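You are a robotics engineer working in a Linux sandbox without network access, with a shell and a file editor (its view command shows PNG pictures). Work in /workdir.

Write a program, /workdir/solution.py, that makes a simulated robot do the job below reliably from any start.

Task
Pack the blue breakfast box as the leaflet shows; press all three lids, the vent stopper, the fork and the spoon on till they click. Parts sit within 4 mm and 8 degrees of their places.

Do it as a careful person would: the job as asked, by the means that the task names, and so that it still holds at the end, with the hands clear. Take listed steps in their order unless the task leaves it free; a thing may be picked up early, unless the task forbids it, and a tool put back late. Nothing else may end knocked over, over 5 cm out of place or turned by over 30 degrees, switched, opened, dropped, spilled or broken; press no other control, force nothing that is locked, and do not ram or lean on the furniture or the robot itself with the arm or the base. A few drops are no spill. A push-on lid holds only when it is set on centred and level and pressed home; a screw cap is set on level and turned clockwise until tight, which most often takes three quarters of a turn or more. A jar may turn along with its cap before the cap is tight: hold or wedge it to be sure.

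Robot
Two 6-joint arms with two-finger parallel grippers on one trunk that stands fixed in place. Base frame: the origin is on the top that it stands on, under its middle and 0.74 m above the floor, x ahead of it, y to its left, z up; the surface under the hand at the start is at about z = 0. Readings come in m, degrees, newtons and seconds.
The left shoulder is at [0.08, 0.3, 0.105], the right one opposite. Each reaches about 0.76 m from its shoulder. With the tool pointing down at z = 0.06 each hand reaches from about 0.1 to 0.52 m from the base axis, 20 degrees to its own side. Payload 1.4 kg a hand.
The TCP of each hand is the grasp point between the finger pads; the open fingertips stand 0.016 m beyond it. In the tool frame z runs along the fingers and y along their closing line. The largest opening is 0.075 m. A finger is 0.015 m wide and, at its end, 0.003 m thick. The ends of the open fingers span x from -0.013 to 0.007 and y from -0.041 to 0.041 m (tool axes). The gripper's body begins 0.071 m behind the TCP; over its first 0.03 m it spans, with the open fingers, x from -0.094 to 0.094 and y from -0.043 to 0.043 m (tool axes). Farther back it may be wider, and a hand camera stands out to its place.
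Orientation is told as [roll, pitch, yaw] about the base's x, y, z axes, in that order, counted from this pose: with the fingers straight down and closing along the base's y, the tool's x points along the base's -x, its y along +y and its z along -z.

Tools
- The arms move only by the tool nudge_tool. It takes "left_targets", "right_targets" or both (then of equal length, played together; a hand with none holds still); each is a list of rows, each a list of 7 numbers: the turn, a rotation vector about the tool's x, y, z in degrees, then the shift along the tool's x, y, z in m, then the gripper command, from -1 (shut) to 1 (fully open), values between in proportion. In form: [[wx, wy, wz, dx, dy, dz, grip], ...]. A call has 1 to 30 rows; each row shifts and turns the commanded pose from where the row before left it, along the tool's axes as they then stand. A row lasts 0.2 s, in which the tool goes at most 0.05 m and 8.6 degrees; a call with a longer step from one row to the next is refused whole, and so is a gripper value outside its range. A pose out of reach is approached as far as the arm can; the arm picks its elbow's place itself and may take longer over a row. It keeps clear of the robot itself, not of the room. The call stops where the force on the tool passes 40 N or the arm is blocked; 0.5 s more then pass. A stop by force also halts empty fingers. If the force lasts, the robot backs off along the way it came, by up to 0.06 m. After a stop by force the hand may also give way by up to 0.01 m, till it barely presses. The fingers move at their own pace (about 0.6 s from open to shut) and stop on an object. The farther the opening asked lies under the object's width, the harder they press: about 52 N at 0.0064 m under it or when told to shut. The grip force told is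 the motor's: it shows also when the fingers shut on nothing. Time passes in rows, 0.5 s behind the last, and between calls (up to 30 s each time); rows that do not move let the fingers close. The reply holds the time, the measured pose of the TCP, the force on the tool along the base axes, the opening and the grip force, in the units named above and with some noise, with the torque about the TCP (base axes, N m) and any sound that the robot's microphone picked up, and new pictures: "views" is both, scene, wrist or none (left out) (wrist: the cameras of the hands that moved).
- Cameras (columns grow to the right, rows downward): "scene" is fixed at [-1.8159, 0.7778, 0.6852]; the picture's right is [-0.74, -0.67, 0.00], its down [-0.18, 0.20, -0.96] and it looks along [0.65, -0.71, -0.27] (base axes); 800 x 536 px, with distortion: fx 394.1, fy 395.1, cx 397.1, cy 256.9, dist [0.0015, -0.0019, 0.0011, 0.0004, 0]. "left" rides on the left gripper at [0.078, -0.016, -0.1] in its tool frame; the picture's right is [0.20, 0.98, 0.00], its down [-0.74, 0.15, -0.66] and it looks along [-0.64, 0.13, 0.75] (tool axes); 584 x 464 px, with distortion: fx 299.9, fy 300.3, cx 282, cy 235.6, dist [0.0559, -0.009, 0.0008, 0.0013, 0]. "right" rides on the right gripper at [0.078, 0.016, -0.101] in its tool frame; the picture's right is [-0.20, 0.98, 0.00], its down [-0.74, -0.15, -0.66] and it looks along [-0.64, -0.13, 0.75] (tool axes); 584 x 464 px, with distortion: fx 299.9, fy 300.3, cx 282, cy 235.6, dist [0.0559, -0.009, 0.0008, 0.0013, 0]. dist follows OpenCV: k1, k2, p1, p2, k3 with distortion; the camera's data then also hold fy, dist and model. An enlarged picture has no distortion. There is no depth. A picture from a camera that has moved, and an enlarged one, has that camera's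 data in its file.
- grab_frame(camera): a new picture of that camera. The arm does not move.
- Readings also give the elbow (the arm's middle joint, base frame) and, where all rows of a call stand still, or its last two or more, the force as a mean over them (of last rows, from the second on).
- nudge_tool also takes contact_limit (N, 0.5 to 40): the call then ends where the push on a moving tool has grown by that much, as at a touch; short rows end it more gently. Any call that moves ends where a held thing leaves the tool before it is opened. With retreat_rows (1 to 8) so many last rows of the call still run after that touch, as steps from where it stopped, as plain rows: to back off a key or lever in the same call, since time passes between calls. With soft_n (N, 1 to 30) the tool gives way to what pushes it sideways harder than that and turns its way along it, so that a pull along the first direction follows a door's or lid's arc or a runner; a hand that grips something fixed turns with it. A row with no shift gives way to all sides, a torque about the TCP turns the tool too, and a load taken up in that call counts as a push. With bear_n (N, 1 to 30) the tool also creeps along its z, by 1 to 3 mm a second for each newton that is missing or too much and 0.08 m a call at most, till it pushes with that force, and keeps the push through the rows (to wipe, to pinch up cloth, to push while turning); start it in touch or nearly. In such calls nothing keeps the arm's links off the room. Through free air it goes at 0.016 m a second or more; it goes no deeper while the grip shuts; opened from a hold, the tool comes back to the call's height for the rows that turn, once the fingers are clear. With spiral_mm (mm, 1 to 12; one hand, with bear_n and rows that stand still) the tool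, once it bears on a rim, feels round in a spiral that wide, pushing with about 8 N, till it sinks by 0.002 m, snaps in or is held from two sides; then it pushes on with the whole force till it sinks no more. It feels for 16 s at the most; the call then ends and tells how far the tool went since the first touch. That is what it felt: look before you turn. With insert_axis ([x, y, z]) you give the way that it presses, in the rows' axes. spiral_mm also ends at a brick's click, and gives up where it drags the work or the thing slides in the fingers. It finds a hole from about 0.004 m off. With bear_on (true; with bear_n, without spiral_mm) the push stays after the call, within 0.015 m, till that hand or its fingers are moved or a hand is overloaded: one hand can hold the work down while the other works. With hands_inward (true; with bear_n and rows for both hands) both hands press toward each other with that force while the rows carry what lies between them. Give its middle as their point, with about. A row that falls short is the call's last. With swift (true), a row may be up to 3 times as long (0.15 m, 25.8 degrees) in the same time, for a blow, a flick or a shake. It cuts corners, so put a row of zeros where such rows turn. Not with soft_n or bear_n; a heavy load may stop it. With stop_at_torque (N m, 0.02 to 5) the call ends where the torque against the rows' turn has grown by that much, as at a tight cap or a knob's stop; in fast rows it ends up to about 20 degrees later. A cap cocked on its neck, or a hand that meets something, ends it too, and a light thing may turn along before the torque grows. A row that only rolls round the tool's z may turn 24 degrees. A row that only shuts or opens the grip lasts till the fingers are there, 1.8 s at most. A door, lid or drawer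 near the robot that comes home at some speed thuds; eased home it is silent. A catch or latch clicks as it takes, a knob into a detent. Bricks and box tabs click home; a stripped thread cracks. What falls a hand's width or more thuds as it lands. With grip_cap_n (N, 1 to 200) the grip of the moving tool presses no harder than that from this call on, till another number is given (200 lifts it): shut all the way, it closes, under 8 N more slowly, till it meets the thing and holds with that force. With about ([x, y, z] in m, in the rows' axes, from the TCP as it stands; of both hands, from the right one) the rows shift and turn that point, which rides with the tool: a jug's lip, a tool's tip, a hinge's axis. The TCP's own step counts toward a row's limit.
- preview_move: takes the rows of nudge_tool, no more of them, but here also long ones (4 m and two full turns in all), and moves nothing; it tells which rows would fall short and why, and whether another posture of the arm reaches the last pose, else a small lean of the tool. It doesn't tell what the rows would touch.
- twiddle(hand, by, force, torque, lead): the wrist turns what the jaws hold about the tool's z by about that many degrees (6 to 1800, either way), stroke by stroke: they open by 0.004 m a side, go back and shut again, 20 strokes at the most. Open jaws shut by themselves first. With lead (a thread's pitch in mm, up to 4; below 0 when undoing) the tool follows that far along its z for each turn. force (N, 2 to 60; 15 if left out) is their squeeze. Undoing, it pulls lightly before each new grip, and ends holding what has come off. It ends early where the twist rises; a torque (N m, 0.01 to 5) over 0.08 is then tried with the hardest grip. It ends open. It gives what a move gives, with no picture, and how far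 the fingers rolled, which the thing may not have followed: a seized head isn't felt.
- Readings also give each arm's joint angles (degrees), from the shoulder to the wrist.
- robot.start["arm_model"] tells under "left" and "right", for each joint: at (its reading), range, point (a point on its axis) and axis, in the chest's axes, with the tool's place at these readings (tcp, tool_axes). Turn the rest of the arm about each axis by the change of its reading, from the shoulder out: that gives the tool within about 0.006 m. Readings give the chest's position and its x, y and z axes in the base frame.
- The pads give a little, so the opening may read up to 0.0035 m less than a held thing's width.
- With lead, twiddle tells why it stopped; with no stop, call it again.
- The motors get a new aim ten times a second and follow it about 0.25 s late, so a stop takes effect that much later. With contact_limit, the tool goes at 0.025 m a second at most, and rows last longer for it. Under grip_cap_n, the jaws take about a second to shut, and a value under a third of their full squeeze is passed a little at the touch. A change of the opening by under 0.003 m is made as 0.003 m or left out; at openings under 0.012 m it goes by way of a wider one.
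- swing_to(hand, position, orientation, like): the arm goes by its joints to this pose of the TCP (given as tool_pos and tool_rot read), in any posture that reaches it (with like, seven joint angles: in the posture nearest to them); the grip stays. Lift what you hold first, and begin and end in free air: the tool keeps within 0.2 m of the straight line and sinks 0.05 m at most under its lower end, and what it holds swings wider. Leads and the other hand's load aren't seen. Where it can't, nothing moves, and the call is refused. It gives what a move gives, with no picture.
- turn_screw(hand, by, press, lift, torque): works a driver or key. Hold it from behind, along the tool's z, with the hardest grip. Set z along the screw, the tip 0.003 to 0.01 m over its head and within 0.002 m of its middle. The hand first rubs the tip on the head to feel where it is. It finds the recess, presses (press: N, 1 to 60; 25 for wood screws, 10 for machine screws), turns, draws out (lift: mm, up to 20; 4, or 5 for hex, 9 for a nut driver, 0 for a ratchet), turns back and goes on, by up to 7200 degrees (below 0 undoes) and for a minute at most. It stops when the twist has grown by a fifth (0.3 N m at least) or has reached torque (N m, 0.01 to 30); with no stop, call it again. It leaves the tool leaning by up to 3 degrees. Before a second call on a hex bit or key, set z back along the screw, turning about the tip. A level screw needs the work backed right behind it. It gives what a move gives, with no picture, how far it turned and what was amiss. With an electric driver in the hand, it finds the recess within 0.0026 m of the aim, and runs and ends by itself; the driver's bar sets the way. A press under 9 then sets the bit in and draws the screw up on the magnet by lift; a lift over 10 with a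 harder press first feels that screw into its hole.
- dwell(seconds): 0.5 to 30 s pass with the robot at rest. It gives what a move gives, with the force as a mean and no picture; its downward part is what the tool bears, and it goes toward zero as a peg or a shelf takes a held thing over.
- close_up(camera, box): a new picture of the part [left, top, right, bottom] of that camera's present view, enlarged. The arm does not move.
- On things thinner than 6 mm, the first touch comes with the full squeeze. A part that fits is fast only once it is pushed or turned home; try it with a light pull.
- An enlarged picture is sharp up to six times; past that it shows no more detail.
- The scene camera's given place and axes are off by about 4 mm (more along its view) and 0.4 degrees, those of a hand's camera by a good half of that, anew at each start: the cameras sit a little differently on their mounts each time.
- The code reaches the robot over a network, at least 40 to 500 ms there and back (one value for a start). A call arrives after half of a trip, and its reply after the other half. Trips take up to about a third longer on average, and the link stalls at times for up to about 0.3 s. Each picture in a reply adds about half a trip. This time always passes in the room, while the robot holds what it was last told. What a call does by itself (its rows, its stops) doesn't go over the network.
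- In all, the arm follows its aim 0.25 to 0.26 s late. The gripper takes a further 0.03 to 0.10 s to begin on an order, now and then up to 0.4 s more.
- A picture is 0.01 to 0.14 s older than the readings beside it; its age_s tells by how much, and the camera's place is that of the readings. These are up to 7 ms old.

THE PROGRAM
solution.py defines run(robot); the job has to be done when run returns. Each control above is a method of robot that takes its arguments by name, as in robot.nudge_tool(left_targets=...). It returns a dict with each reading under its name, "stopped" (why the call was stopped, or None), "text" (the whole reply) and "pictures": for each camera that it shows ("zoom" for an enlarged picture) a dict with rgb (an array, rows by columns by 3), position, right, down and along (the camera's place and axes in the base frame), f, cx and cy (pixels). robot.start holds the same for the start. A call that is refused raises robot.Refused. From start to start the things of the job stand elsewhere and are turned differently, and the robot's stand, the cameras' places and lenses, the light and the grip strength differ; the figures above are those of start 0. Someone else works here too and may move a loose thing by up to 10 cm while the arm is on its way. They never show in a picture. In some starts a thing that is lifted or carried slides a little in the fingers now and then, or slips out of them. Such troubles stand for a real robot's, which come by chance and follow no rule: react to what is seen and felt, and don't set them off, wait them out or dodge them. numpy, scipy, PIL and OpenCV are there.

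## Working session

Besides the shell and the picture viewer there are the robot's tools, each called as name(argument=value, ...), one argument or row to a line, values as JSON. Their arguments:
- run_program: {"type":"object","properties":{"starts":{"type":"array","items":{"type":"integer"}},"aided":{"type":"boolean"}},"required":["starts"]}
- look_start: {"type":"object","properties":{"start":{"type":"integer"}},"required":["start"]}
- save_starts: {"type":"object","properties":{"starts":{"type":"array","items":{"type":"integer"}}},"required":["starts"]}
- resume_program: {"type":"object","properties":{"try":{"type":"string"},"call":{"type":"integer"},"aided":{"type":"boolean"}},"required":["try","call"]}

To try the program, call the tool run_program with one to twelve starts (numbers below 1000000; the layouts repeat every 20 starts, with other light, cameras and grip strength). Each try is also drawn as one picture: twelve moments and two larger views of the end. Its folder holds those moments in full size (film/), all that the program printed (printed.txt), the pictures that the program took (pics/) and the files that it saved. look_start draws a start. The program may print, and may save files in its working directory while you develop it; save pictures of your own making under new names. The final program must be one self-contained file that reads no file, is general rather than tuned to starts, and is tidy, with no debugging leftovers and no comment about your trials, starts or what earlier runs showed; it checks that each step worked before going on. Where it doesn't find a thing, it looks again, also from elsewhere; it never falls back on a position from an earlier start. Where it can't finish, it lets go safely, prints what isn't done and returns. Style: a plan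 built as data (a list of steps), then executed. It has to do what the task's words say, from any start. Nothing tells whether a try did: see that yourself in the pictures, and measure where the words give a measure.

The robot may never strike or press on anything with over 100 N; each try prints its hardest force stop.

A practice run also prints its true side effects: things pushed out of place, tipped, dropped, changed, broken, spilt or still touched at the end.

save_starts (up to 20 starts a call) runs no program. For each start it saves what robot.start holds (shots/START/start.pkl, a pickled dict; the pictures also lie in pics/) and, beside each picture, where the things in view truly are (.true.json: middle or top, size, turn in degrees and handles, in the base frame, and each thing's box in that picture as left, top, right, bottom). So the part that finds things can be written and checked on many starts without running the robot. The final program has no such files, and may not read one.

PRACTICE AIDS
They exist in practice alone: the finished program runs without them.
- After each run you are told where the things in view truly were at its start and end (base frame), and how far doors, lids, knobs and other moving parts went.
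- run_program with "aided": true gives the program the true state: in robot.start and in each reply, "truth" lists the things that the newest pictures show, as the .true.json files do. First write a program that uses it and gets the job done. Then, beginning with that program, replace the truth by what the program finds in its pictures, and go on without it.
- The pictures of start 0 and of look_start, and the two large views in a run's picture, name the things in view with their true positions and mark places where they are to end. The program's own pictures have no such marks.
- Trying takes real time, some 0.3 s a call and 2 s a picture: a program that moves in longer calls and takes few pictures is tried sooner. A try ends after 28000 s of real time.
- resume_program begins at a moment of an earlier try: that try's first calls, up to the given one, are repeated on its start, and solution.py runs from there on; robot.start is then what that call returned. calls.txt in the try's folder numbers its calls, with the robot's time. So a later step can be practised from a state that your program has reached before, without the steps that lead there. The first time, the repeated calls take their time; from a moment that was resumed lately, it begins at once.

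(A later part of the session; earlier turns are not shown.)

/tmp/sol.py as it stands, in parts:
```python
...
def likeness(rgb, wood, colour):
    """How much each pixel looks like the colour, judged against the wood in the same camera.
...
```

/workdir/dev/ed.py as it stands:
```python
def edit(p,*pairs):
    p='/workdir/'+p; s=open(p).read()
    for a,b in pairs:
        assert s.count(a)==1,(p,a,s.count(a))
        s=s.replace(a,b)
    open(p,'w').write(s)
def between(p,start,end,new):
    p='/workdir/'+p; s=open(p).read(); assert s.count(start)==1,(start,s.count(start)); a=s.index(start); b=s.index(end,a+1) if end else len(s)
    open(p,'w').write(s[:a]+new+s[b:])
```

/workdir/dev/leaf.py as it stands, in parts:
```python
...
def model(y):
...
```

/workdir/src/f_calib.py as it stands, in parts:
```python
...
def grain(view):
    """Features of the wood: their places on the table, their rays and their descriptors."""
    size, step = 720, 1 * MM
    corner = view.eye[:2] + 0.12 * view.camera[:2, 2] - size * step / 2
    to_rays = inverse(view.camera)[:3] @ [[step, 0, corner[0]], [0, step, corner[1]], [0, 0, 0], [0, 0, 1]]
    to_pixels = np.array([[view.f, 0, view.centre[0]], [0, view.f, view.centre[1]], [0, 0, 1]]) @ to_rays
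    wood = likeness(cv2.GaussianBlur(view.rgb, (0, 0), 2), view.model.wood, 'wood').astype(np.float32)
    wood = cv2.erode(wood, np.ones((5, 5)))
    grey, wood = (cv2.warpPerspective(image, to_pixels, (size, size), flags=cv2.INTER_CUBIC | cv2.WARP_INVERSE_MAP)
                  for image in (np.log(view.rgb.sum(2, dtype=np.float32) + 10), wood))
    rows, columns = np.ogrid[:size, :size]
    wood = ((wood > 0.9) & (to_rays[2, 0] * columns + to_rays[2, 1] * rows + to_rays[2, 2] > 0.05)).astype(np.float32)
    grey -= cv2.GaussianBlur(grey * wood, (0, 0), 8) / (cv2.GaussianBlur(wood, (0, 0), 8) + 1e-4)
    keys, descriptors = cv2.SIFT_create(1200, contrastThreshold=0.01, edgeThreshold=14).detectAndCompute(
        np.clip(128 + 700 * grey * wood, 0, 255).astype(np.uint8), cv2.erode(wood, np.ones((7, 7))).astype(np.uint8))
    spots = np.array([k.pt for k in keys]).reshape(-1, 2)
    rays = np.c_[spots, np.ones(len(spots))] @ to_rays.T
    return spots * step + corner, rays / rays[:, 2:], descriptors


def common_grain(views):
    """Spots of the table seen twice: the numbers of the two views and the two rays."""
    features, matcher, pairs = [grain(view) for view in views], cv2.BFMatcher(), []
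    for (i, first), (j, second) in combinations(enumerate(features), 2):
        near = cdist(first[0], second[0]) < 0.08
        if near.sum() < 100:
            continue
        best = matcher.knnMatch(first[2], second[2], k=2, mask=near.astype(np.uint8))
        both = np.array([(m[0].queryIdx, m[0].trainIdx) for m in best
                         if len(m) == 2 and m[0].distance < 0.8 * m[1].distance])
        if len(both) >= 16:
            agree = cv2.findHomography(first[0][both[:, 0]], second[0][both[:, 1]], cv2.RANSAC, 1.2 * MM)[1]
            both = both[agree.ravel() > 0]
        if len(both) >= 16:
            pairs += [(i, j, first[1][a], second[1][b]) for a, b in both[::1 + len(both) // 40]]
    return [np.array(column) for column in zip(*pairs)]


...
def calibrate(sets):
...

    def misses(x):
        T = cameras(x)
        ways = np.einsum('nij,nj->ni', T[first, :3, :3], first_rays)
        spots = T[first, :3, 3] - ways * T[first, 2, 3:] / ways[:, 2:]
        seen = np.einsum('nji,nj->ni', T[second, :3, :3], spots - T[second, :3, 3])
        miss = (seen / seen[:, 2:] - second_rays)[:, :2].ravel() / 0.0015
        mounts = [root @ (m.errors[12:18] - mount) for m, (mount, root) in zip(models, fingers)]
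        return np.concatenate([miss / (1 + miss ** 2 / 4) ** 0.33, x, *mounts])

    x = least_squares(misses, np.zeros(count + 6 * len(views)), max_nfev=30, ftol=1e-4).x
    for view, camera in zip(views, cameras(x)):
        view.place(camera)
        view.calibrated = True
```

```bash
cd /workdir/dev; cat bench.py; cat bshow.py; cat bcmp.py; cat calq.py
```

```text
"""bench.py TAG [starts]: calibrates and surveys; stores the results."""
from base import *
from multiprocessing import Pool
def views(s,change=None):
    st,D=pickle.load(open(f'/workdir/dev/sv/{s}.pkl','rb')); M={h:Model(st,h) for h in HANDS}
    V=[View(M[h],M[h].chain.solve(T),0.075,dict(p,rgb=change(p['rgb'],h)) if change else p) for h,T,p in D]
    return M,V
def world(s,change=None):
    M,V=views(s,change); calibrate([V[:8],V[8:]])
    W=World(THINGS); W.fixtures=[(POLE,M['left'].foot)]+[(FOOT,m.foot@shift(*m.chain.base[:2])) for m in M.values()]
    return W,V
ALL=sorted(int(os.path.basename(f)[:-4]) for f in glob.glob('/workdir/dev/sv/*.pkl'))
def one(s):
    res={}
    def note(*w):
        if w[0]=='search': res[w[1]]=(w[4].match,w[4].seen)
    S.note=note; t=time.time()
    W,V=world(s); W.survey(V)
    return s,dict(things={n:(th.pose,th.doubtful,*res[n]) for n,th in W.things.items() if th.pose is not None},cams=[v.camera for v in V],errors=[V[0].model.errors,V[8].model.errors],wood=[V[0].model.wood,V[8].model.wood],bare=W.bare.sum(),table=W.table.sum(),clutter=W.clutter.sum(),t=time.time()-t)
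if __name__=='__main__':
    f=f'/workdir/dev/bench_{sys.argv[1]}.pkl'; out=pickle.load(open(f,'rb')) if os.path.exists(f) else {}
    with Pool(2) as p:
        for s,r in p.imap_unordered(one,[int(a) for a in sys.argv[2:]] or ALL):
            out[s]=r; pickle.dump(out,open(f+'.tmp','wb')); os.replace(f+'.tmp',f)
from bench import *
def show(r):
    return ' '.join(f"{n.replace(' ','')[:6]}{n[-3:] if n.endswith('lid') else ''}:{v[2]:.2f}" for n,v in r['things'].items())+f" bare {r['bare']:.0f} clutter {r['clutter']:.0f}"
if __name__=='__main__':
  for s in map(int,sys.argv[1:]):
    s,r=one(s); print(s,np.round(r['wood']).tolist(),show(r),'missing',[n for n,_,_ in THINGS if n not in r['things']],[ (r['things'][n][0][:3,3]*1000).round() for n in('fork','spoon') if n in r['things']])
from bench import *
A=pickle.load(open(f'/workdir/dev/bench_{sys.argv[1]}.pkl','rb')); ref=pickle.load(open('/workdir/dev/bench_old.pkl','rb'))
def mid(r,n):
    k=next(k for m,k,c in THINGS if m==n); return apply(r['things'][n][0],KINDS[k].shape.middle)[0]
def refs(layout,n):
    names=[n] if 'sandwich' not in n and 'board' not in n else [m for m,k,c in THINGS if k==n.split()[1]]
    return np.array([mid(r,m) for s,r in ref.items() if s%20==layout for m in names if m in r['things']])
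bad=0; ms={}
for s in sorted(A):
    r=A[s]; out=[]
    for n,k,c in THINGS:
        if n not in r['things']: out.append(f'{n} MISSING'); continue
        d=np.sort(norm(refs(s%20,n)-mid(r,n))); d=d[min(len(d)-1,1)]
        ms.setdefault(n,[]).append(r['things'][n][2])
        if d>(0.04 if k in('leaflet','board') else 0.022): out.append(f"{n} off {d*1000:.0f} m{r['things'][n][2]:.2f}")
        elif k in('fork','spoon') and abs(yaw_of(r['things'][n][0])/DEG+90)>20 or k=='box' and abs(yaw_of(r['things'][n][0])/DEG+90)>40: out.append(f'{n} turned')
        elif r['things'][n][2]<0.4: out.append(f"{n} m{r['things'][n][2]:.2f}")
    if out: print(s,'; '.join(out)); bad+=1
print(len(A),'starts',bad,'with remarks')
print(' '.join(f'{n}:{np.mean(m):.2f}/{np.percentile(m,5):.2f}' for n,m in ms.items()))
print('bare',np.percentile([r['bare'] for r in A.values()],[0,5,50,95,100]),'clutter',np.percentile([r['clutter'] for r in A.values()],[0,5,50,95,100]))
from bench import *
np.set_printoptions(precision=1,suppress=True,linewidth=220)
O=pickle.load(open('/workdir/dev/bench_old.pkl','rb')); N=pickle.load(open('/workdir/dev/bench_new.pkl','rb'))
d=[]
for s in ALL:
    d.append((max(norm(apply(b@inverse(a),(a[:3,3]-a[:3,2]*a[2,3]/a[2,2])[None])[0]-(a[:3,3]-a[:3,2]*a[2,3]/a[2,2])) for a,b in zip(O[s]['cams'],N[s]['cams']))*1000,s))
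print([(s,round(x,1)) for x,s in sorted(d)[::-1][:16]],np.median([x for x,s in d]))
def resid(cams,first,second,r1,r2):
    T=np.array(cams); ways=np.einsum('nij,nj->ni',T[first,:3,:3],r1); spots=T[first,:3,3]-ways*T[first,2,3:]/ways[:,2:]
    seen=np.einsum('nji,nj->ni',T[second,:3,:3],spots-T[second,:3,3]); return norm((seen/seen[:,2:]-r2)[:,:2])/0.0015,spots
for s in map(int,sys.argv[1:]):
    M,V=views(s)
    for m,w in zip(M.values(),N[s]['wood']): m.wood=w
    f,g,r1,r2=S.common_grain(V); eo,sp=resid(O[s]['cams'],f,g,r1,r2); en,_=resid(N[s]['cams'],f,g,r1,r2)
    print(s,' '.join(f'{i}-{j}:{m.sum()}:{np.median(eo[m]):.1f}/{np.median(en[m]):.1f}' for i,j in sorted(set(zip(f,g))) for m in [(f==i)&(g==j)]))
```

```bash
cd /workdir && ./py - <<'EOF'
from ed import *
edit('src/f_calib.py',
("""    wood = likeness(cv2.GaussianBlur(view.rgb, (0, 0), 2), view.model.wood, 'wood').astype(np.float32)
    wood = cv2.erode(wood, np.ones((5, 5)))
""","""    wood, toast = (likeness(cv2.GaussianBlur(view.rgb, (0, 0), 2), view.model.wood, c) for c in ('wood', 'toast'))
    toast = cv2.dilate(cv2.blur(toast, (15, 15)), np.ones((15, 15))) > 0.6
    wood = cv2.erode((wood & ~toast).astype(np.float32), np.ones((5, 5)))
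"""),
("""        both = np.array([(m[0].queryIdx, m[0].trainIdx) for m in best
                         if len(m) == 2 and m[0].distance < 0.8 * m[1].distance])
        if len(both) >= 16:
            agree""","""        both = np.array([(m[0].queryIdx, m[0].trainIdx) for m in best
                         if len(m) == 2 and m[0].distance < 0.8 * m[1].distance], int).reshape(-1, 2)
        both = both[np.unique(second[0][both[:, 1]], axis=0, return_index=True)[1]]
        if len(both) >= 16:
            agree"""),
("    def misses(x):\n","    def misses(x, leniency):\n"),
("(1 + miss ** 2 / 4) ** 0.33","(1 + miss ** 2 / 4) ** leniency"),
("""    x = least_squares(misses, np.zeros(count + 6 * len(views)), max_nfev=30, ftol=1e-4).x
""","""    x = np.zeros(count + 6 * len(views))
    for leniency in (0.33, 0.45):
        x = least_squares(misses, x, args=(leniency,), max_nfev=20, ftol=1e-4).x
"""))
EOF
(time ./py bshow.py 58 73 213 201) > /tmp/a.txt 2>&1 &
(time ./py bshow.py 261 263 314 64) > /tmp/b.txt 2>&1; wait; cat /tmp/a.txt /tmp/b.txt
```

```text
58 [[145.0, 121.0, 96.0], [158.0, 126.0, 97.0]] leafle:0.87 oneboa:0.96 otherb:0.78 box:0.99 boxlidlid:0.95 longdi:0.86 shortd:0.76 firsts:0.97 second:0.95 redpot:0.94 redpotlid:0.98 greenp:0.95 greenplid:0.94 stoppe:0.65 fork:1.00 spoon:0.92 bare 66629 clutter 9638 missing [] [array([ 234., -308.,   18.]), array([ 294., -308.,   18.])]
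73 [[163.0, 130.0, 96.0], [149.0, 114.0, 86.0]] leafle:0.74 oneboa:0.77 otherb:0.95 box:0.99 boxlidlid:0.93 longdi:0.93 shortd:0.89 firsts:0.80 second:0.72 redpot:0.97 redpotlid:0.92 greenp:0.98 greenplid:0.88 stoppe:0.92 fork:0.99 spoon:0.97 bare 57577 clutter 11086 missing [] [array([ 236., -105.,   18.]), array([ 296., -104.,   18.])]
213 [[151.0, 123.0, 95.0], [159.0, 127.0, 99.0]] leafle:0.78 oneboa:0.75 otherb:0.96 box:1.00 boxlidlid:0.93 longdi:0.97 shortd:0.80 firsts:0.95 second:0.68 redpot:0.96 redpotlid:0.93 greenp:0.98 greenplid:0.90 stoppe:0.90 fork:0.98 spoon:0.95 bare 58213 clutter 11100 missing [] [array([ 236., -104.,   18.]), array([ 297., -103.,   18.])]
201 [[168.0, 135.0, 98.0], [204.0, 165.0, 130.0]] leafle:0.77 oneboa:0.80 otherb:0.94 box:1.00 boxlidlid:0.96 longdi:0.81 shortd:0.78 firsts:0.89 second:0.40 redpot:0.94 redpotlid:0.90 greenp:0.47 greenplid:0.90 stoppe:0.84 fork:0.87 spoon:0.96 bare 63974 clutter 12313 missing [] [array([ 225., -206.,   18.]), array([ 285., -206.,   19.])]

real	1m7.615s
user	1m6.122s
sys	0m0.721s
261 [[169.0, 144.0, 117.0], [173.0, 161.0, 140.0]] leafle:0.71 oneboa:0.90 otherb:0.95 box:1.00 boxlidlid:0.97 longdi:0.86 shortd:0.81 firsts:0.96 second:0.59 redpot:0.92 redpotlid:0.96 greenp:0.46 greenplid:0.97 stoppe:0.97 fork:0.93 spoon:0.97 bare 63867 clutter 12510 missing [] [array([ 224., -206.,   18.]), array([ 284., -206.,   18.])]
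263 [[151.0, 124.0, 96.0], [235.0, 189.0, 147.0]] leafle:0.76 oneboa:0.99 otherb:0.79 box:0.95 boxlidlid:0.99 longdi:0.89 shortd:0.79 firsts:0.74 second:0.64 redpot:0.93 redpotlid:0.98 greenp:0.50 greenplid:0.95 stoppe:0.59 fork:0.68 spoon:0.64 bare 55327 clutter 18424 missing [] [array([ 177., -263.,   18.]), array([ 237., -260.,   18.])]
314 [[201.0, 166.0, 124.0], [222.0, 162.0, 116.0]] leafle:0.75 oneboa:0.66 otherb:0.89 box:0.91 boxlidlid:0.91 longdi:0.74 shortd:0.72 firsts:0.84 second:0.89 redpot:0.98 redpotlid:0.90 greenp:0.99 greenplid:0.92 stoppe:0.48 fork:0.64 spoon:0.74 bare 57673 clutter 14364 missing [] [array([ 175., -258.,   18.]), array([ 235., -257.,   18.])]
64 [[127.0, 98.0, 67.0], [172.0, 134.0, 95.0]] leafle:0.74 oneboa:0.95 otherb:0.66 box:0.98 boxlidlid:0.93 longdi:0.74 shortd:0.78 firsts:0.82 second:0.88 redpot:0.90 redpotlid:0.96 greenp:0.88 greenplid:0.94 stoppe:0.93 fork:1.00 spoon:0.97 bare 66144 clutter 9187 missing [] [array([ 247., -212.,   18.]), array([ 307., -212.,   18.])]

real	1m7.701s
user	1m5.549s
sys	0m0.436s
```

```bash
cd /workdir && cp -r src src_bak_144pre && (nice -n 10 ./py bench.py c2 > /tmp/bench.txt 2>&1 &) ; cat solution.py | head -20
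```

```text
import sys; sys.path.insert(0,'/workdir/dev')
from wrap import run
```

run_program(
  starts=[263,261,500,501,502,503,504,505,506,507,508,509],
)

```text
start 263: the program ran to its end; ended at 1285 s after 615 calls; force stops 0; side effects: none; picture: runs/144_start263/film.png
truly, at the start (base frame, m): blue breakfast box middle [0.281, -0.025, 0.028], turned -107.0 degrees; long divider middle [0.354, 0.178, 0.033], turned -90.0 degrees; short divider middle [0.209, 0.18, 0.033], turned 0.0 degrees; green dip pot middle [0.382, 0.473, 0.021], turned 175.0 degrees; red dip pot middle [0.184, 0.345, 0.028], turned -90.0 degrees; toasted sandwich middle [0.405, 0.367, 0.026], turned -7.0 degrees; toasted sandwich middle [0.373, 0.291, 0.026], turned -170.0 degrees; green pot lid middle [0.264, 0.26, 0.015], turned -90.0 degrees; red pot lid middle [0.131, 0.182, 0.012], turned 78.0 degrees; box lid middle [0.342, -0.275, 0.026], turned -88.0 degrees; orange fork middle [0.172, -0.264, 0.023], turned -88.0 degrees; orange spoon middle [0.232, -0.262, 0.023], turned -88.0 degrees; grey packing board middle [0.294, 0.285, 0.013], turned -90.0 degrees; black packing board middle [0.283, -0.307, 0.009], turned -88.0 degrees; leaflet middle [0.566, -0.034, 0.133], turned -91.0 degrees; napkin middle [0.276, -0.57, 0.024], its own corners [[0.283, -0.585, 0.001], [0.339, -0.651, 0.005], [0.352, -0.579, 0.031], [0.157, -0.483, 0.003]], 23% lying open
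truly, at the end (base frame, m): blue breakfast box middle [0.281, -0.026, 0.028], turned -107.0 degrees; long divider middle [0.275, -0.046, 0.027], turned -107.0 degrees; green dip pot middle [0.293, -0.09, 0.022], turned -113.0 degrees; toasted sandwich middle [0.267, 0.018, 0.02], turned -107.0 degrees; toasted sandwich middle [0.318, 0.003, 0.02], turned -107.0 degrees; box lid middle [0.281, -0.026, 0.064], turned -107.0 degrees; orange vent stopper middle [0.26, -0.097, 0.063], turned 52.0 degrees; orange fork middle [0.24, -0.013, 0.068], turned -107.0 degrees; orange spoon middle [0.322, -0.037, 0.068], turned -107.0 degrees; napkin middle [0.276, -0.57, 0.024], its own corners [[0.283, -0.585, 0.001], [0.339, -0.651, 0.005], [0.352, -0.579, 0.031], [0.157, -0.483, 0.003]], 23% lying open; black packing board middle [0.283, -0.307, 0.009], turned -88.0 degrees; grey packing board middle [0.294, 0.285, 0.013], turned -90.0 degrees

start 261: the program ran to its end; ended at 694 s after 349 calls; force stops 0; side effects: lunch sandwich2 broken; picture: runs/144_start261/film.png
truly, at the start (base frame, m): blue breakfast box middle [0.326, 0.015, 0.028], turned -97.0 degrees; long divider middle [0.404, 0.228, 0.033], turned -90.0 degrees; green dip pot middle [0.24, 0.146, 0.021], turned -1.0 degrees; red dip pot middle [0.234, 0.395, 0.028], turned -90.0 degrees; toasted sandwich middle [0.159, 0.455, 0.016], turned -91.0 degrees; toasted sandwich middle [0.519, 0.322, 0.021], turned -109.0 degrees; green pot lid middle [0.314, 0.31, 0.015], turned -90.0 degrees; red pot lid middle [0.144, 0.194, 0.005], turned 165.0 degrees; box lid middle [0.404, -0.225, 0.026], turned -90.0 degrees; orange fork middle [0.234, -0.209, 0.023], turned -90.0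 degrees; orange spoon middle [0.294, -0.208, 0.023], turned -90.0 degrees; grey packing board middle [0.344, 0.335, 0.013], turned -90.0 degrees; black packing board middle [0.344, -0.255, 0.009], turned -90.0 degrees; napkin middle [0.326, -0.52, 0.024], its own corners [[0.333, -0.535, 0.001], [0.389, -0.601, 0.005], [0.402, -0.529, 0.031], [0.207, -0.433, 0.003]], 23% lying open; leaflet middle [0.596, 0.04, 0.133], turned -90.0 degrees
truly, at the end (base frame, m): blue breakfast box middle [0.326, 0.014, 0.028], turned -97.0 degrees; long divider middle [0.323, -0.008, 0.027], turned -97.0 degrees; short divider middle [0.319, -0.043, 0.027], turned -97.0 degrees; green dip pot middle [0.349, -0.047, 0.022], turned -116.0 degrees; red dip pot middle [0.289, -0.04, 0.022], turned -112.0 degrees; toasted sandwich middle [0.159, 0.455, 0.016], turned -91.0 degrees; toasted sandwich middle [0.301, 0.052, 0.02], turned 84.0 degrees; green pot lid middle [0.349, -0.047, 0.037], turned -171.0 degrees; red pot lid middle [0.289, -0.04, 0.037], turned 157.0 degrees; box lid middle [0.404, -0.225, 0.026], turned -90.0 degrees; orange vent stopper middle [0.204, -0.087, 0.009], turned 105.0 degrees; orange fork middle [0.234, -0.208, 0.023], turned -90.0 degrees; orange spoon middle [0.294, -0.208, 0.023], turned -90.0 degrees; napkin middle [0.326, -0.52, 0.024], its own corners [[0.333, -0.535, 0.001], [0.389, -0.601, 0.005], [0.402, -0.529, 0.031], [0.207, -0.433, 0.003]], 23% lying open; grey packing board middle [0.344, 0.335, 0.013], turned -90.0 degrees; black packing board middle [0.344, -0.255, 0.009], turned -90.0 degrees
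Stopped, as there is no room to shift the first sandwich. Not done: first sandwich, second sandwich, box lid, stopper, fork, spoon

start 500: the program ran to its end; ended at 1119 s after 602 calls; force stops 0; side effects: none; picture: runs/144_start500/film.png
truly, at the start (base frame, m): blue breakfast box middle [0.306, -0.043, 0.028], turned -97.0 degrees; long divider middle [0.404, 0.128, 0.033], turned -90.0 degrees; short divider middle [0.259, 0.13, 0.033], turned 0.0 degrees; green dip pot middle [0.135, 0.151, 0.018], turned -166.0 degrees; red dip pot middle [0.234, 0.295, 0.028], turned -90.0 degrees; toasted sandwich middle [0.501, 0.359, 0.024], turned -55.0 degrees; toasted sandwich middle [0.173, 0.007, 0.016], turned -111.0 degrees; red pot lid middle [0.291, 0.379, 0.015], turned -117.0 degrees; box lid middle [0.461, -0.399, 0.026], turned -171.0 degrees; orange fork middle [0.234, -0.309, 0.023], turned -90.0 degrees; orange spoon middle [0.294, -0.308, 0.023], turned -90.0 degrees; black packing board middle [0.344, -0.355, 0.009], turned -90.0 degrees; grey packing board middle [0.344, 0.235, 0.013], turned -90.0 degrees; leaflet middle [0.609, -0.066, 0.133], turned -91.0 degrees; napkin middle [0.326, -0.62, 0.024], its own corners [[0.333, -0.635, 0.001], [0.389, -0.701, 0.005], [0.402, -0.629, 0.031], [0.207, -0.533, 0.003]], 23% lying open; black parts board middle [0.384, 0.25, -0.271], turned -90.0 degrees
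truly, at the end (base frame, m): blue breakfast box middle [0.306, -0.046, 0.028], turned -98.0 degrees; long divider middle [0.303, -0.068, 0.027], turned -98.0 degrees; toasted sandwich middle [0.284, -0.005, 0.02], turned -98.0 degrees; box lid middle [0.306, -0.046, 0.064], turned -98.0 degrees; orange vent stopper middle [0.296, -0.119, 0.063], turned 28.0 degrees; orange fork middle [0.264, -0.04, 0.068], turned -98.0 degrees; orange spoon middle [0.349, -0.051, 0.068], turned -97.0 degrees; napkin middle [0.326, -0.62, 0.024], its own corners [[0.333, -0.635, 0.001], [0.389, -0.701, 0.005], [0.402, -0.629, 0.031], [0.207, -0.533, 0.003]], 23% lying open; black packing board middle [0.344, -0.355, 0.009], turned -90.0 degrees; grey packing board middle [0.344, 0.235, 0.013], turned -90.0 degrees

start 501: the program ran to its end; ended at 1218 s after 625 calls; force stops 0; side effects: none; picture: runs/144_start501/film.png
truly, at the start (base frame, m): blue breakfast box middle [0.326, 0.015, 0.028], turned -97.0 degrees; long divider middle [0.404, 0.228, 0.033], turned -90.0 degrees; green dip pot middle [0.24, 0.146, 0.021], turned -1.0 degrees; red dip pot middle [0.234, 0.395, 0.028], turned -90.0 degrees; toasted sandwich middle [0.159, 0.455, 0.016], turned -91.0 degrees; toasted sandwich middle [0.519, 0.322, 0.021], turned -109.0 degrees; green pot lid middle [0.314, 0.31, 0.015], turned -90.0 degrees; red pot lid middle [0.144, 0.194, 0.005], turned 165.0 degrees; box lid middle [0.404, -0.225, 0.026], turned -90.0 degrees; orange fork middle [0.234, -0.209, 0.023], turned -90.0 degrees; orange spoon middle [0.294, -0.208, 0.023], turned -90.0 degrees; grey packing board middle [0.344, 0.335, 0.013], turned -90.0 degrees; black packing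 board middle [0.344, -0.255, 0.009], turned -90.0 degrees; napkin middle [0.326, -0.52, 0.024], its own corners [[0.333, -0.535, 0.001], [0.389, -0.601, 0.005], [0.402, -0.529, 0.031], [0.207, -0.433, 0.003]], 23% lying open; leaflet middle [0.596, 0.04, 0.133], turned -90.0 degrees; black parts board middle [0.384, 0.35, -0.271], turned -90.0 degrees
truly, at the end (base frame, m): blue breakfast box middle [0.326, 0.013, 0.028], turned -97.0 degrees; long divider middle [0.323, -0.008, 0.027], turned -97.0 degrees; toasted sandwich middle [0.304, 0.055, 0.02], turned 83.0 degrees; green pot lid middle [0.348, -0.047, 0.037], turned -39.0 degrees; box lid middle [0.326, 0.013, 0.064], turned -97.0 degrees; orange vent stopper middle [0.316, -0.06, 0.063], turned -43.0 degrees; orange fork middle [0.283, 0.019, 0.068], turned -97.0 degrees; orange spoon middle [0.369, 0.009, 0.068], turned -97.0 degrees; napkin middle [0.326, -0.52, 0.024], its own corners [[0.333, -0.535, 0.001], [0.389, -0.601, 0.005], [0.402, -0.529, 0.031], [0.207, -0.433, 0.003]], 23% lying open; grey packing board middle [0.344, 0.335, 0.013], turned -90.0 degrees; black packing board middle [0.344, -0.255, 0.009], turned -90.0 degrees

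start 502: the program ran to its end; ended at 1156 s after 557 calls; force stops 0; side effects: none; picture: runs/144_start502/film.png
truly, at the start (base frame, m): blue breakfast box middle [0.327, -0.044, 0.028], turned -98.0 degrees; long divider middle [0.404, 0.128, 0.033], turned -90.0 degrees; short divider middle [0.259, 0.13, 0.033], turned 0.0 degrees; green dip pot middle [0.151, 0.164, 0.018], turned 115.0 degrees; red dip pot middle [0.234, 0.295, 0.028], turned -90.0 degrees; toasted sandwich middle [0.34, 0.293, 0.026], turned 19.0 degrees; toasted sandwich middle [0.181, 0.005, 0.016], turned -160.0 degrees; red pot lid middle [0.332, 0.384, 0.015], turned -77.0 degrees; box lid middle [0.381, -0.314, 0.026], turned -94.0 degrees; orange fork middle [0.212, -0.285, 0.023], turned -94.0 degrees; orange spoon middle [0.272, -0.289, 0.023], turned -94.0 degrees; grey packing board middle [0.344, 0.235, 0.013], turned -90.0 degrees; black packing board middle [0.319, -0.339, 0.009], turned -94.0 degrees; leaflet middle [0.6, -0.051, 0.133], turned -90.0 degrees; napkin middle [0.326, -0.62, 0.024], its own corners [[0.333, -0.635, 0.001], [0.389, -0.701, 0.005], [0.402, -0.629, 0.031], [0.207, -0.533, 0.003]], 23% lying open
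truly, at the end (base frame, m): blue breakfast box middle [0.327, -0.045, 0.028], turned -98.0 degrees; long divider middle [0.324, -0.066, 0.027], turned -98.0 degrees; toasted sandwich middle [0.305, -0.004, 0.02], turned -98.0 degrees; red pot lid middle [0.289, -0.098, 0.037], turned 155.0 degrees; box lid middle [0.327, -0.045, 0.064], turned -98.0 degrees; orange vent stopper middle [0.317, -0.118, 0.063], turned -120.0 degrees; orange fork middle [0.284, -0.038, 0.068], turned -98.0 degrees; orange spoon middle [0.37, -0.05, 0.068], turned -98.0 degrees; napkin middle [0.326, -0.62, 0.024], its own corners [[0.333, -0.635, 0.001], [0.389, -0.701, 0.005], [0.402, -0.629, 0.031], [0.207, -0.533, 0.003]], 23% lying open; black packing board middle [0.319, -0.339, 0.009], turned -94.0 degrees; grey packing board middle [0.344, 0.235, 0.013], turned -90.0 degrees

start 503: the program ran to its end; ended at 1089 s after 571 calls; force stops 0; side effects: none; picture: runs/144_start503/film.png
truly, at the start (base frame, m): blue breakfast box middle [0.281, -0.025, 0.028], turned -107.0 degrees; long divider middle [0.354, 0.178, 0.033], turned -90.0 degrees; short divider middle [0.209, 0.18, 0.033], turned 0.0 degrees; green dip pot middle [0.382, 0.473, 0.021], turned 175.0 degrees; red dip pot middle [0.184, 0.345, 0.028], turned -90.0 degrees; toasted sandwich middle [0.405, 0.367, 0.026], turned -7.0 degrees; toasted sandwich middle [0.373, 0.291, 0.026], turned -170.0 degrees; red pot lid middle [0.131, 0.182, 0.012], turned 78.0 degrees; box lid middle [0.342, -0.275, 0.026], turned -88.0 degrees; orange fork middle [0.172, -0.264, 0.023], turned -88.0 degrees; orange spoon middle [0.232, -0.262, 0.023], turned -88.0 degrees; grey packing board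 middle [0.294, 0.285, 0.013], turned -90.0 degrees; black packing board middle [0.283, -0.307, 0.009], turned -88.0 degrees; leaflet middle [0.566, -0.034, 0.133], turned -91.0 degrees; napkin middle [0.276, -0.57, 0.024], its own corners [[0.283, -0.585, 0.001], [0.339, -0.651, 0.005], [0.352, -0.579, 0.031], [0.157, -0.483, 0.003]], 23% lying open
truly, at the end (base frame, m): blue breakfast box middle [0.28, -0.025, 0.028], turned -107.0 degrees; long divider middle [0.273, -0.046, 0.027], turned -107.0 degrees; green dip pot middle [0.292, -0.089, 0.022], turned 92.0 degrees; toasted sandwich middle [0.266, 0.019, 0.02], turned -107.0 degrees; toasted sandwich middle [0.316, 0.002, 0.02], turned -107.0 degrees; box lid middle [0.28, -0.025, 0.064], turned -107.0 degrees; orange vent stopper middle [0.259, -0.096, 0.063], turned 141.0 degrees; orange fork middle [0.239, -0.012, 0.068], turned -107.0 degrees; orange spoon middle [0.321, -0.037, 0.068], turned -107.0 degrees; napkin middle [0.276, -0.57, 0.024], its own corners [[0.283, -0.585, 0.001], [0.339, -0.651, 0.005], [0.352, -0.579, 0.031], [0.157, -0.483, 0.003]], 23% lying open; black packing board middle [0.283, -0.307, 0.009], turned -88.0 degrees; grey packing board middle [0.294, 0.285, 0.013], turned -90.0 degrees

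start 504: the program ran to its end; ended at 1020 s after 705 calls; force stops 0; side effects: none; picture: runs/144_start504/film.png
truly, at the start (base frame, m): blue breakfast box middle [0.322, 0.031, 0.028], turned -73.0 degrees; long divider middle [0.404, 0.228, 0.033], turned -90.0 degrees; short divider middle [0.259, 0.23, 0.033], turned 0.0 degrees; green dip pot middle [0.233, 0.189, 0.028], turned -86.0 degrees; red dip pot middle [0.234, 0.395, 0.028], turned -90.0 degrees; toasted sandwich middle [0.451, 0.381, 0.026], turned -62.0 degrees; toasted sandwich middle [0.306, 0.483, 0.026], turned -41.0 degrees; green pot lid middle [0.314, 0.31, 0.015], turned -90.0 degrees; red pot lid middle [0.019, 0.147, 0.005], turned 150.0 degrees; box lid middle [0.404, -0.225, 0.026], turned -90.0 degrees; orange vent stopper middle [0.446, -0.073, 0.009], turned -44.0 degrees; orange fork middle [0.234, -0.209, 0.023], turned -90.0 degrees; orange spoon middle [0.294, -0.208, 0.023], turned -90.0 degrees; grey packing board middle [0.344, 0.335, 0.013], turned -90.0 degrees; black packing board middle [0.344, -0.255, 0.009], turned -90.0 degrees; napkin middle [0.326, -0.52, 0.024], its own corners [[0.333, -0.535, 0.001], [0.389, -0.601, 0.005], [0.402, -0.529, 0.031], [0.207, -0.433, 0.003]], 23% lying open
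truly, at the end (base frame, m): blue breakfast box middle [0.323, 0.03, 0.028], turned -72.0 degrees; long divider middle [0.329, 0.009, 0.027], turned -72.0 degrees; toasted sandwich middle [0.337, 0.074, 0.02], turned 108.0 degrees; toasted sandwich middle [0.287, 0.057, 0.02], turned -72.0 degrees; green pot lid middle [0.37, -0.016, 0.037], turned 91.0 degrees; box lid middle [0.323, 0.03, 0.064], turned -72.0 degrees; orange vent stopper middle [0.345, -0.041, 0.064], turned -179.0 degrees; orange fork middle [0.282, 0.017, 0.068], turned -72.0 degrees; orange spoon middle [0.363, 0.043, 0.068], turned -72.0 degrees; napkin middle [0.326, -0.52, 0.024], its own corners [[0.333, -0.535, 0.001], [0.389, -0.601, 0.005], [0.402, -0.529, 0.031], [0.207, -0.433, 0.003]], 23% lying open; grey packing board middle [0.344, 0.335, 0.013], turned -90.0 degrees; black packing board middle [0.344, -0.255, 0.009], turned -90.0 degrees

start 505: the program ran to its end; ended at 1013 s after 532 calls; force stops 0; side effects: none; picture: runs/144_start505/film.png
truly, at the start (base frame, m): blue breakfast box middle [0.341, -0.057, 0.028], turned -98.0 degrees; long divider middle [0.404, 0.128, 0.033], turned -90.0 degrees; short divider middle [0.259, 0.13, 0.033], turned 0.0 degrees; green dip pot middle [0.385, 0.295, 0.028], turned -43.0 degrees; red dip pot middle [0.234, 0.295, 0.028], turned -90.0 degrees; toasted sandwich middle [0.484, 0.338, 0.026], turned 50.0 degrees; toasted sandwich middle [0.334, 0.4, 0.023], turned -78.0 degrees; red pot lid middle [0.134, 0.182, 0.005], turned -126.0 degrees; box lid middle [0.378, -0.319, 0.026], turned -88.0 degrees; orange fork middle [0.207, -0.31, 0.023], turned -88.0 degrees; orange spoon middle [0.267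, -0.307, 0.023], turned -88.0 degrees; grey packing board middle [0.344, 0.235, 0.013], turned -90.0 degrees; black packing board middle [0.319, -0.352, 0.009], turned -88.0 degrees; leaflet middle [0.607, -0.068, 0.133], turned -87.0 degrees; napkin middle [0.326, -0.62, 0.024], its own corners [[0.333, -0.635, 0.001], [0.389, -0.701, 0.005], [0.402, -0.629, 0.031], [0.207, -0.533, 0.003]], 23% lying open; black parts board middle [0.384, 0.25, -0.271], turned -90.0 degrees
truly, at the end (base frame, m): blue breakfast box middle [0.342, -0.057, 0.028], turned -98.0 degrees; long divider middle [0.339, -0.079, 0.027], turned -98.0 degrees; green dip pot middle [0.363, -0.119, 0.022], turned 81.0 degrees; toasted sandwich middle [0.374, -0.025, 0.02], turned -98.0 degrees; toasted sandwich middle [0.32, -0.017, 0.02], turned 81.0 degrees; box lid middle [0.342, -0.057, 0.064], turned -98.0 degrees; orange vent stopper middle [0.332, -0.131, 0.063], turned 86.0 degrees; orange fork middle [0.3, -0.051, 0.068], turned -98.0 degrees; orange spoon middle [0.385, -0.063, 0.068], turned -98.0 degrees; napkin middle [0.326, -0.62, 0.024], its own corners [[0.333, -0.635, 0.001], [0.389, -0.701, 0.005], [0.402, -0.629, 0.031], [0.207, -0.533, 0.003]], 23% lying open; black packing board middle [0.319, -0.352, 0.009], turned -88.0 degrees; grey packing board middle [0.344, 0.235, 0.013], turned -90.0 degrees

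start 506: the program ran to its end; ended at 1064 s after 548 calls; force stops 0; side effects: lunch sandwich1 broken; picture: runs/144_start506/film.png
truly, at the start (base frame, m): blue breakfast box middle [0.286, 0.203, 0.028], turned -90.0 degrees; long divider middle [0.354, 0.378, 0.033], turned -90.0 degrees; short divider middle [0.209, 0.38, 0.033], turned 0.0 degrees; green dip pot middle [0.101, 0.532, 0.018], turned 6.0 degrees; red dip pot middle [0.184, 0.545, 0.028], turned -90.0 degrees; toasted sandwich middle [0.461, 0.559, 0.023], turned 127.0 degrees; toasted sandwich middle [0.358, 0.567, 0.026], turned -105.0 degrees; green pot lid middle [0.264, 0.46, 0.015], turned -90.0 degrees; box lid middle [0.391, -0.117, 0.026], turned 167.0 degrees; orange vent stopper middle [0.096, 0.022, 0.009], turned -165.0 degrees; orange fork middle [0.172, -0.039, 0.023], turned -93.0 degrees; orange spoon middle [0.231, -0.042, 0.023], turned -93.0 degrees; napkin middle [0.276, -0.37, 0.024], its own corners [[0.283, -0.385, 0.001], [0.339, -0.451, 0.005], [0.352, -0.379, 0.031], [0.157, -0.283, 0.003]], 23% lying open; grey packing board middle [0.294, 0.485, 0.013], turned -90.0 degrees; black packing board middle [0.279, -0.091, 0.009], turned -93.0 degrees
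truly, at the end (base frame, m): blue breakfast box middle [0.283, 0.2, 0.028], turned -90.0 degrees; long divider middle [0.283, 0.179, 0.027], turned -90.0 degrees; short divider middle [0.283, 0.143, 0.027], turned -90.0 degrees; green dip pot middle [0.313, 0.143, 0.022], turned 19.0 degrees; red dip pot middle [0.253, 0.143, 0.022], turned 115.0 degrees; toasted sandwich middle [0.256, 0.238, 0.019], turned -90.0 degrees; toasted sandwich middle [0.31, 0.237, 0.02], turned 90.0 degrees; green pot lid middle [0.313, 0.143, 0.037], turned 119.0 degrees; box lid middle [0.283, 0.2, 0.064], turned -90.0 degrees; orange vent stopper middle [0.283, 0.126, 0.063], turned -105.0 degrees; orange fork middle [0.24, 0.201, 0.068], turned -91.0 degrees; orange spoon middle [0.326, 0.201, 0.068], turned -90.0 degrees; grey packing board middle [0.294, 0.485, 0.013], turned -90.0 degrees; napkin middle [0.276, -0.37, 0.024], its own corners [[0.283, -0.385, 0.001], [0.339, -0.451, 0.005], [0.352, -0.379, 0.031], [0.157, -0.283, 0.003]], 23% lying open

start 507: the program ran to its end; ended at 928 s after 514 calls; force stops 0; side effects: none; picture: runs/144_start507/film.png
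truly, at the start (base frame, m): blue breakfast box middle [0.305, 0.029, 0.028], turned -91.0 degrees; long divider middle [0.404, 0.228, 0.033], turned -90.0 degrees; green dip pot middle [0.436, 0.117, 0.018], turned 69.0 degrees; red dip pot middle [0.234, 0.395, 0.028], turned -90.0 degrees; toasted sandwich middle [0.404, 0.295, 0.026], turned -135.0 degrees; toasted sandwich middle [0.344, 0.469, 0.026], turned -10.0 degrees; green pot lid middle [0.314, 0.31, 0.015], turned -90.0 degrees; red pot lid middle [0.039, 0.113, 0.005], turned -37.0 degrees; box lid middle [0.404, -0.225, 0.026], turned -90.0 degrees; orange fork middle [0.234, -0.209, 0.023], turned -90.0 degrees; orange spoon middle [0.294, -0.208, 0.023], turned -90.0 degrees; grey packing board middle [0.344, 0.335, 0.013], turned -90.0 degrees; black packing board middle [0.344, -0.255, 0.009], turned -90.0 degrees; napkin middle [0.326, -0.52, 0.024], its own corners [[0.333, -0.535, 0.001], [0.389, -0.601, 0.005], [0.402, -0.529, 0.031], [0.207, -0.433, 0.003]], 23% lying open; leaflet middle [0.609, 0.065, 0.133], turned -89.0 degrees; blue cooling board middle [0.384, -0.27, -0.264], turned -90.0 degrees
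truly, at the end (base frame, m): blue breakfast box middle [0.307, 0.03, 0.028], turned -91.0 degrees; long divider middle [0.306, 0.008, 0.027], turned -91.0 degrees; green dip pot middle [0.338, -0.029, 0.022], turned 130.0 degrees; toasted sandwich middle [0.335, 0.068, 0.02], turned 89.0 degrees; toasted sandwich middle [0.28, 0.069, 0.02], turned -91.0 degrees; green pot lid middle [0.338, -0.029, 0.037], turned -122.0 degrees; box lid middle [0.307, 0.03, 0.064], turned -91.0 degrees; orange vent stopper middle [0.306, -0.044, 0.063], turned 41.0 degrees; orange fork middle [0.264, 0.031, 0.068], turned -91.0 degrees; orange spoon middle [0.35, 0.03, 0.068], turned -91.0 degrees; napkin middle [0.326, -0.52, 0.024], its own corners [[0.333, -0.535, 0.001], [0.389, -0.601, 0.005], [0.402, -0.529, 0.031], [0.207, -0.433, 0.003]], 23% lying open; grey packing board middle [0.344, 0.335, 0.013], turned -90.0 degrees; black packing board middle [0.344, -0.255, 0.009], turned -90.0 degrees

start 508: the program ran to its end; ended at 927 s after 538 calls; force stops 0; side effects: none; picture: runs/144_start508/film.png
truly, at the start (base frame, m): blue breakfast box middle [0.301, -0.072, 0.028], turned -95.0 degrees; long divider middle [0.404, 0.128, 0.033], turned -90.0 degrees; short divider middle [0.259, 0.13, 0.033], turned 0.0 degrees; green dip pot middle [0.385, 0.398, 0.024], turned 157.0 degrees; red dip pot middle [0.234, 0.295, 0.028], turned -90.0 degrees; toasted sandwich middle [0.221, 0.391, 0.025], turned 165.0 degrees; toasted sandwich middle [0.493, 0.198, 0.026], turned 165.0 degrees; green pot lid middle [0.314, 0.21, 0.015], turned -90.0 degrees; red pot lid middle [0.189, 0.091, 0.011], turned 85.0 degrees; box lid middle [0.384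, -0.321, 0.026], turned -91.0 degrees; orange fork middle [0.214, -0.303, 0.023], turned -91.0 degrees; orange spoon middle [0.274, -0.304, 0.023], turned -91.0 degrees; grey packing board middle [0.344, 0.235, 0.013], turned -90.0 degrees; black packing board middle [0.324, -0.351, 0.009], turned -91.0 degrees; leaflet middle [0.596, -0.06, 0.133], turned -90.0 degrees; napkin middle [0.326, -0.62, 0.024], its own corners [[0.333, -0.635, 0.001], [0.389, -0.701, 0.005], [0.402, -0.629, 0.031], [0.207, -0.533, 0.003]], 23% lying open
truly, at the end (base frame, m): blue breakfast box middle [0.299, -0.075, 0.028], turned -95.0 degrees; long divider middle [0.297, -0.098, 0.027], turned -95.0 degrees; green dip pot middle [0.326, -0.135, 0.022], turned 36.0 degrees; toasted sandwich middle [0.275, -0.037, 0.02], turned 86.0 degrees; box lid middle [0.299, -0.075, 0.064], turned -95.0 degrees; orange vent stopper middle [0.293, -0.149, 0.063], turned -103.0 degrees; orange fork middle [0.257, -0.071, 0.068], turned -95.0 degrees; orange spoon middle [0.342, -0.079, 0.068], turned -95.0 degrees; napkin middle [0.326, -0.62, 0.024], its own corners [[0.333, -0.635, 0.001], [0.389, -0.701, 0.005], [0.402, -0.629, 0.031], [0.207, -0.533, 0.003]], 23% lying open; black packing board middle [0.324, -0.351, 0.009], turned -91.0 degrees; grey packing board middle [0.344, 0.235, 0.013], turned -90.0 degrees

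start 509: the program ran to its end; ended at 930 s after 543 calls; force stops 0; side effects: none; picture: runs/144_start509/film.png
truly, at the start (base frame, m): blue breakfast box middle [0.334, -0.075, 0.028], turned -84.0 degrees; long divider middle [0.404, 0.128, 0.033], turned -90.0 degrees; short divider middle [0.259, 0.13, 0.033], turned 0.0 degrees; green dip pot middle [0.31, 0.072, 0.024], turned 130.0 degrees; red dip pot middle [0.234, 0.295, 0.028], turned -90.0 degrees; toasted sandwich middle [0.139, 0.161, 0.016], turned 44.0 degrees; toasted sandwich middle [0.342, 0.306, 0.026], turned -93.0 degrees; red pot lid middle [0.416, 0.279, 0.015], turned -73.0 degrees; box lid middle [0.404, -0.325, 0.026], turned -90.0 degrees; orange fork middle [0.234, -0.309, 0.023], turned -90.0 degrees; orange spoon middle [0.294, -0.308, 0.023], turned -90.0 degrees; grey packing board middle [0.344, 0.235, 0.013], turned -90.0 degrees; black packing board middle [0.344, -0.355, 0.009], turned -90.0 degrees; leaflet middle [0.612, -0.042, 0.133], turned -88.0 degrees; napkin middle [0.326, -0.62, 0.024], its own corners [[0.333, -0.635, 0.001], [0.389, -0.701, 0.005], [0.402, -0.629, 0.031], [0.207, -0.533, 0.003]], 23% lying open; black parts board middle [0.384, 0.25, -0.271], turned -90.0 degrees
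truly, at the end (base frame, m): blue breakfast box middle [0.333, -0.076, 0.028], turned -84.0 degrees; long divider middle [0.335, -0.097, 0.027], turned -84.0 degrees; toasted sandwich middle [0.302, -0.042, 0.02], turned -84.0 degrees; red pot lid middle [0.308, -0.137, 0.037], turned 156.0 degrees; box lid middle [0.333, -0.076, 0.064], turned -84.0 degrees; orange vent stopper middle [0.341, -0.15, 0.063], turned 13.0 degrees; orange fork middle [0.29, -0.08, 0.068], turned -84.0 degrees; orange spoon middle [0.376, -0.071, 0.068], turned -84.0 degrees; napkin middle [0.326, -0.62, 0.024], its own corners [[0.333, -0.635, 0.001], [0.389, -0.701, 0.005], [0.402, -0.629, 0.031], [0.207, -0.533, 0.003]], 23% lying open; black packing board middle [0.344, -0.355, 0.009], turned -90.0 degrees; grey packing board middle [0.344, 0.235, 0.013], turned -90.0 degrees
```

```bash
cd /workdir; ./sm runs/144_*; cat lg; grep -n "sandwich" runs/144_start261/log.txt | head -60
```

```text
== 144_start261 Stopped, as there is no room to shift the first sandwich. Not done: first sandwich, second sandwich, box lid, stopper, fork, spoon
#148 found [171.4 76.7 0 ] 0;#160 green pot (right, 12.4, relay, 47, 45);
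   
== 144_start263 
#125 the hand is empty;#131 found [199.8 346.3 10 ] 0.000388;#180 green pot (left, 12.6, relay, 0, 0);#200 green pot (left, 10.9, relay, 45, 45);#264 red pot lid (left, 4.6, relay, 9, 20);
   
== 144_start500 
#158 the green pot is not where it was;#174 found [138.6 203.7 0 ] 0.000473;#188 green pot (left, 4.9, relay, 10, 10);#325 first sandwich (left, 5.4, relay, 17, 20);
   
== 144_start501 
#147 green pot (right, 12.9, relay, 0, 0);#185 green pot (right, 11.2, relay, 45, 45);#228 found [102 137.1 0 ] 0.000666;
   
== 144_start502 
#214 green pot lid (left, 4, relay, 0, 0);#291 the hand is empty;#295 found [343.3 290.2 10 ] 0.00137;
   
== 144_start503 
#152 green pot (left, 13.6, relay, 0, 0);#178 green pot (left, 12.5, relay, 47, 45);#362 the hand is empty;#366 found [392.8 291.3 10 ] 0.000693;
   
== 144_start504 
#287 the fingers did not get round the red pot lid;#386 red pot lid (right, 8.3, relay, 10, 10);
   
== 144_start505 
#125 the hand is empty;#129 found [264.9 273.3 10 ] 0.002;#165 green pot (left, 3.9, relay, 0, 0);#257 green pot lid (left, 3.9, relay, 0, 0);
   
== 144_start506 
#245 first sandwich (left, 11.5, relay, 9, 16);#256 the hand is empty;#260 found [498.6 572.3 6.1] 7.87;#266 first sandwich (left, 12.1, relay, 16, 19);#350 box lid (left, 8.5, relay, 30, 30);
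   
== 144_start507 

   
== 144_start508 
#233 green pot lid (left, 4, relay, 0, 0);
   
== 144_start509 
#109 red pot (left, 3.2, relay, 0, 0);#190 red pot lid (left, 3.7, relay, 0, 0);#248 green pot lid (left, 4, relay, 0, 0);
   
#!/bin/bash
# lg run from to [width] : log lines whose call number lies in the range
awk -v a=${2:-0} -v b=${3:-99999} '{s=$1; gsub(/[#.]/,"",s); split(s,n,"/"); if (s !~ /^[0-9]/ || (n[1]+0>=a && n[1]+0<=b)) print}' /workdir/runs/$1/log.txt | sed -E 's/  +/ /g; s/\[ /[/g; s/-0\.0/0/g; s/\.0\b//g; s/([0-9])\. /\1 /g; s/([0-9])\.\]/\1]/g' | cut -c1-${4:-200}
26:#34/16 search first sandwich [508.7 322.7   5.7] 10.5 m0.92 s466
27:#34/16 search second sandwich [152.2 456.9  -0.1] 0.00107 m0.53 s735
406:#312/91 STEP first sandwich
407:#312/91 carry first sandwich ('left', 6.8, '', 7, 13)
410:#316/92 sight first sandwich [0.8 -0.2 0.0 -1.3 1.7 0.1] m0.82 s257
412:#318/93 sight first sandwich [0.1 -0.6 -0.2 2.3 -0.5 0.3] m0.76 s251
425:#330/95 held first sandwich [0.6 -1.5 0.5 2.6 -0.2 0.9] m0.53 s335
433:#334/97 held first sandwich [0.0 -0.1 0.0 -0.0 -0.1 0.2] m0.02 s198
441:#339/99 held first sandwich [-0.0 -0.5 -0.0 -0.0 0.1 -0.0] m0.62 s173
450:#344/100 sight first sandwich [-0.0 0.0 0.5 -2.2 -2.1 -0.0] m0.47 s269
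454:#346/101 sight first sandwich [-0.0 -0.2 2.8 2.6 -1.3 -0.8] m0.43 s279
458:#348/102 sight first sandwich [-0.0 -0.0 0.6 -2.7 1.1 -0.0] m0.97 s165
460:#348/102 carry first sandwich None
```

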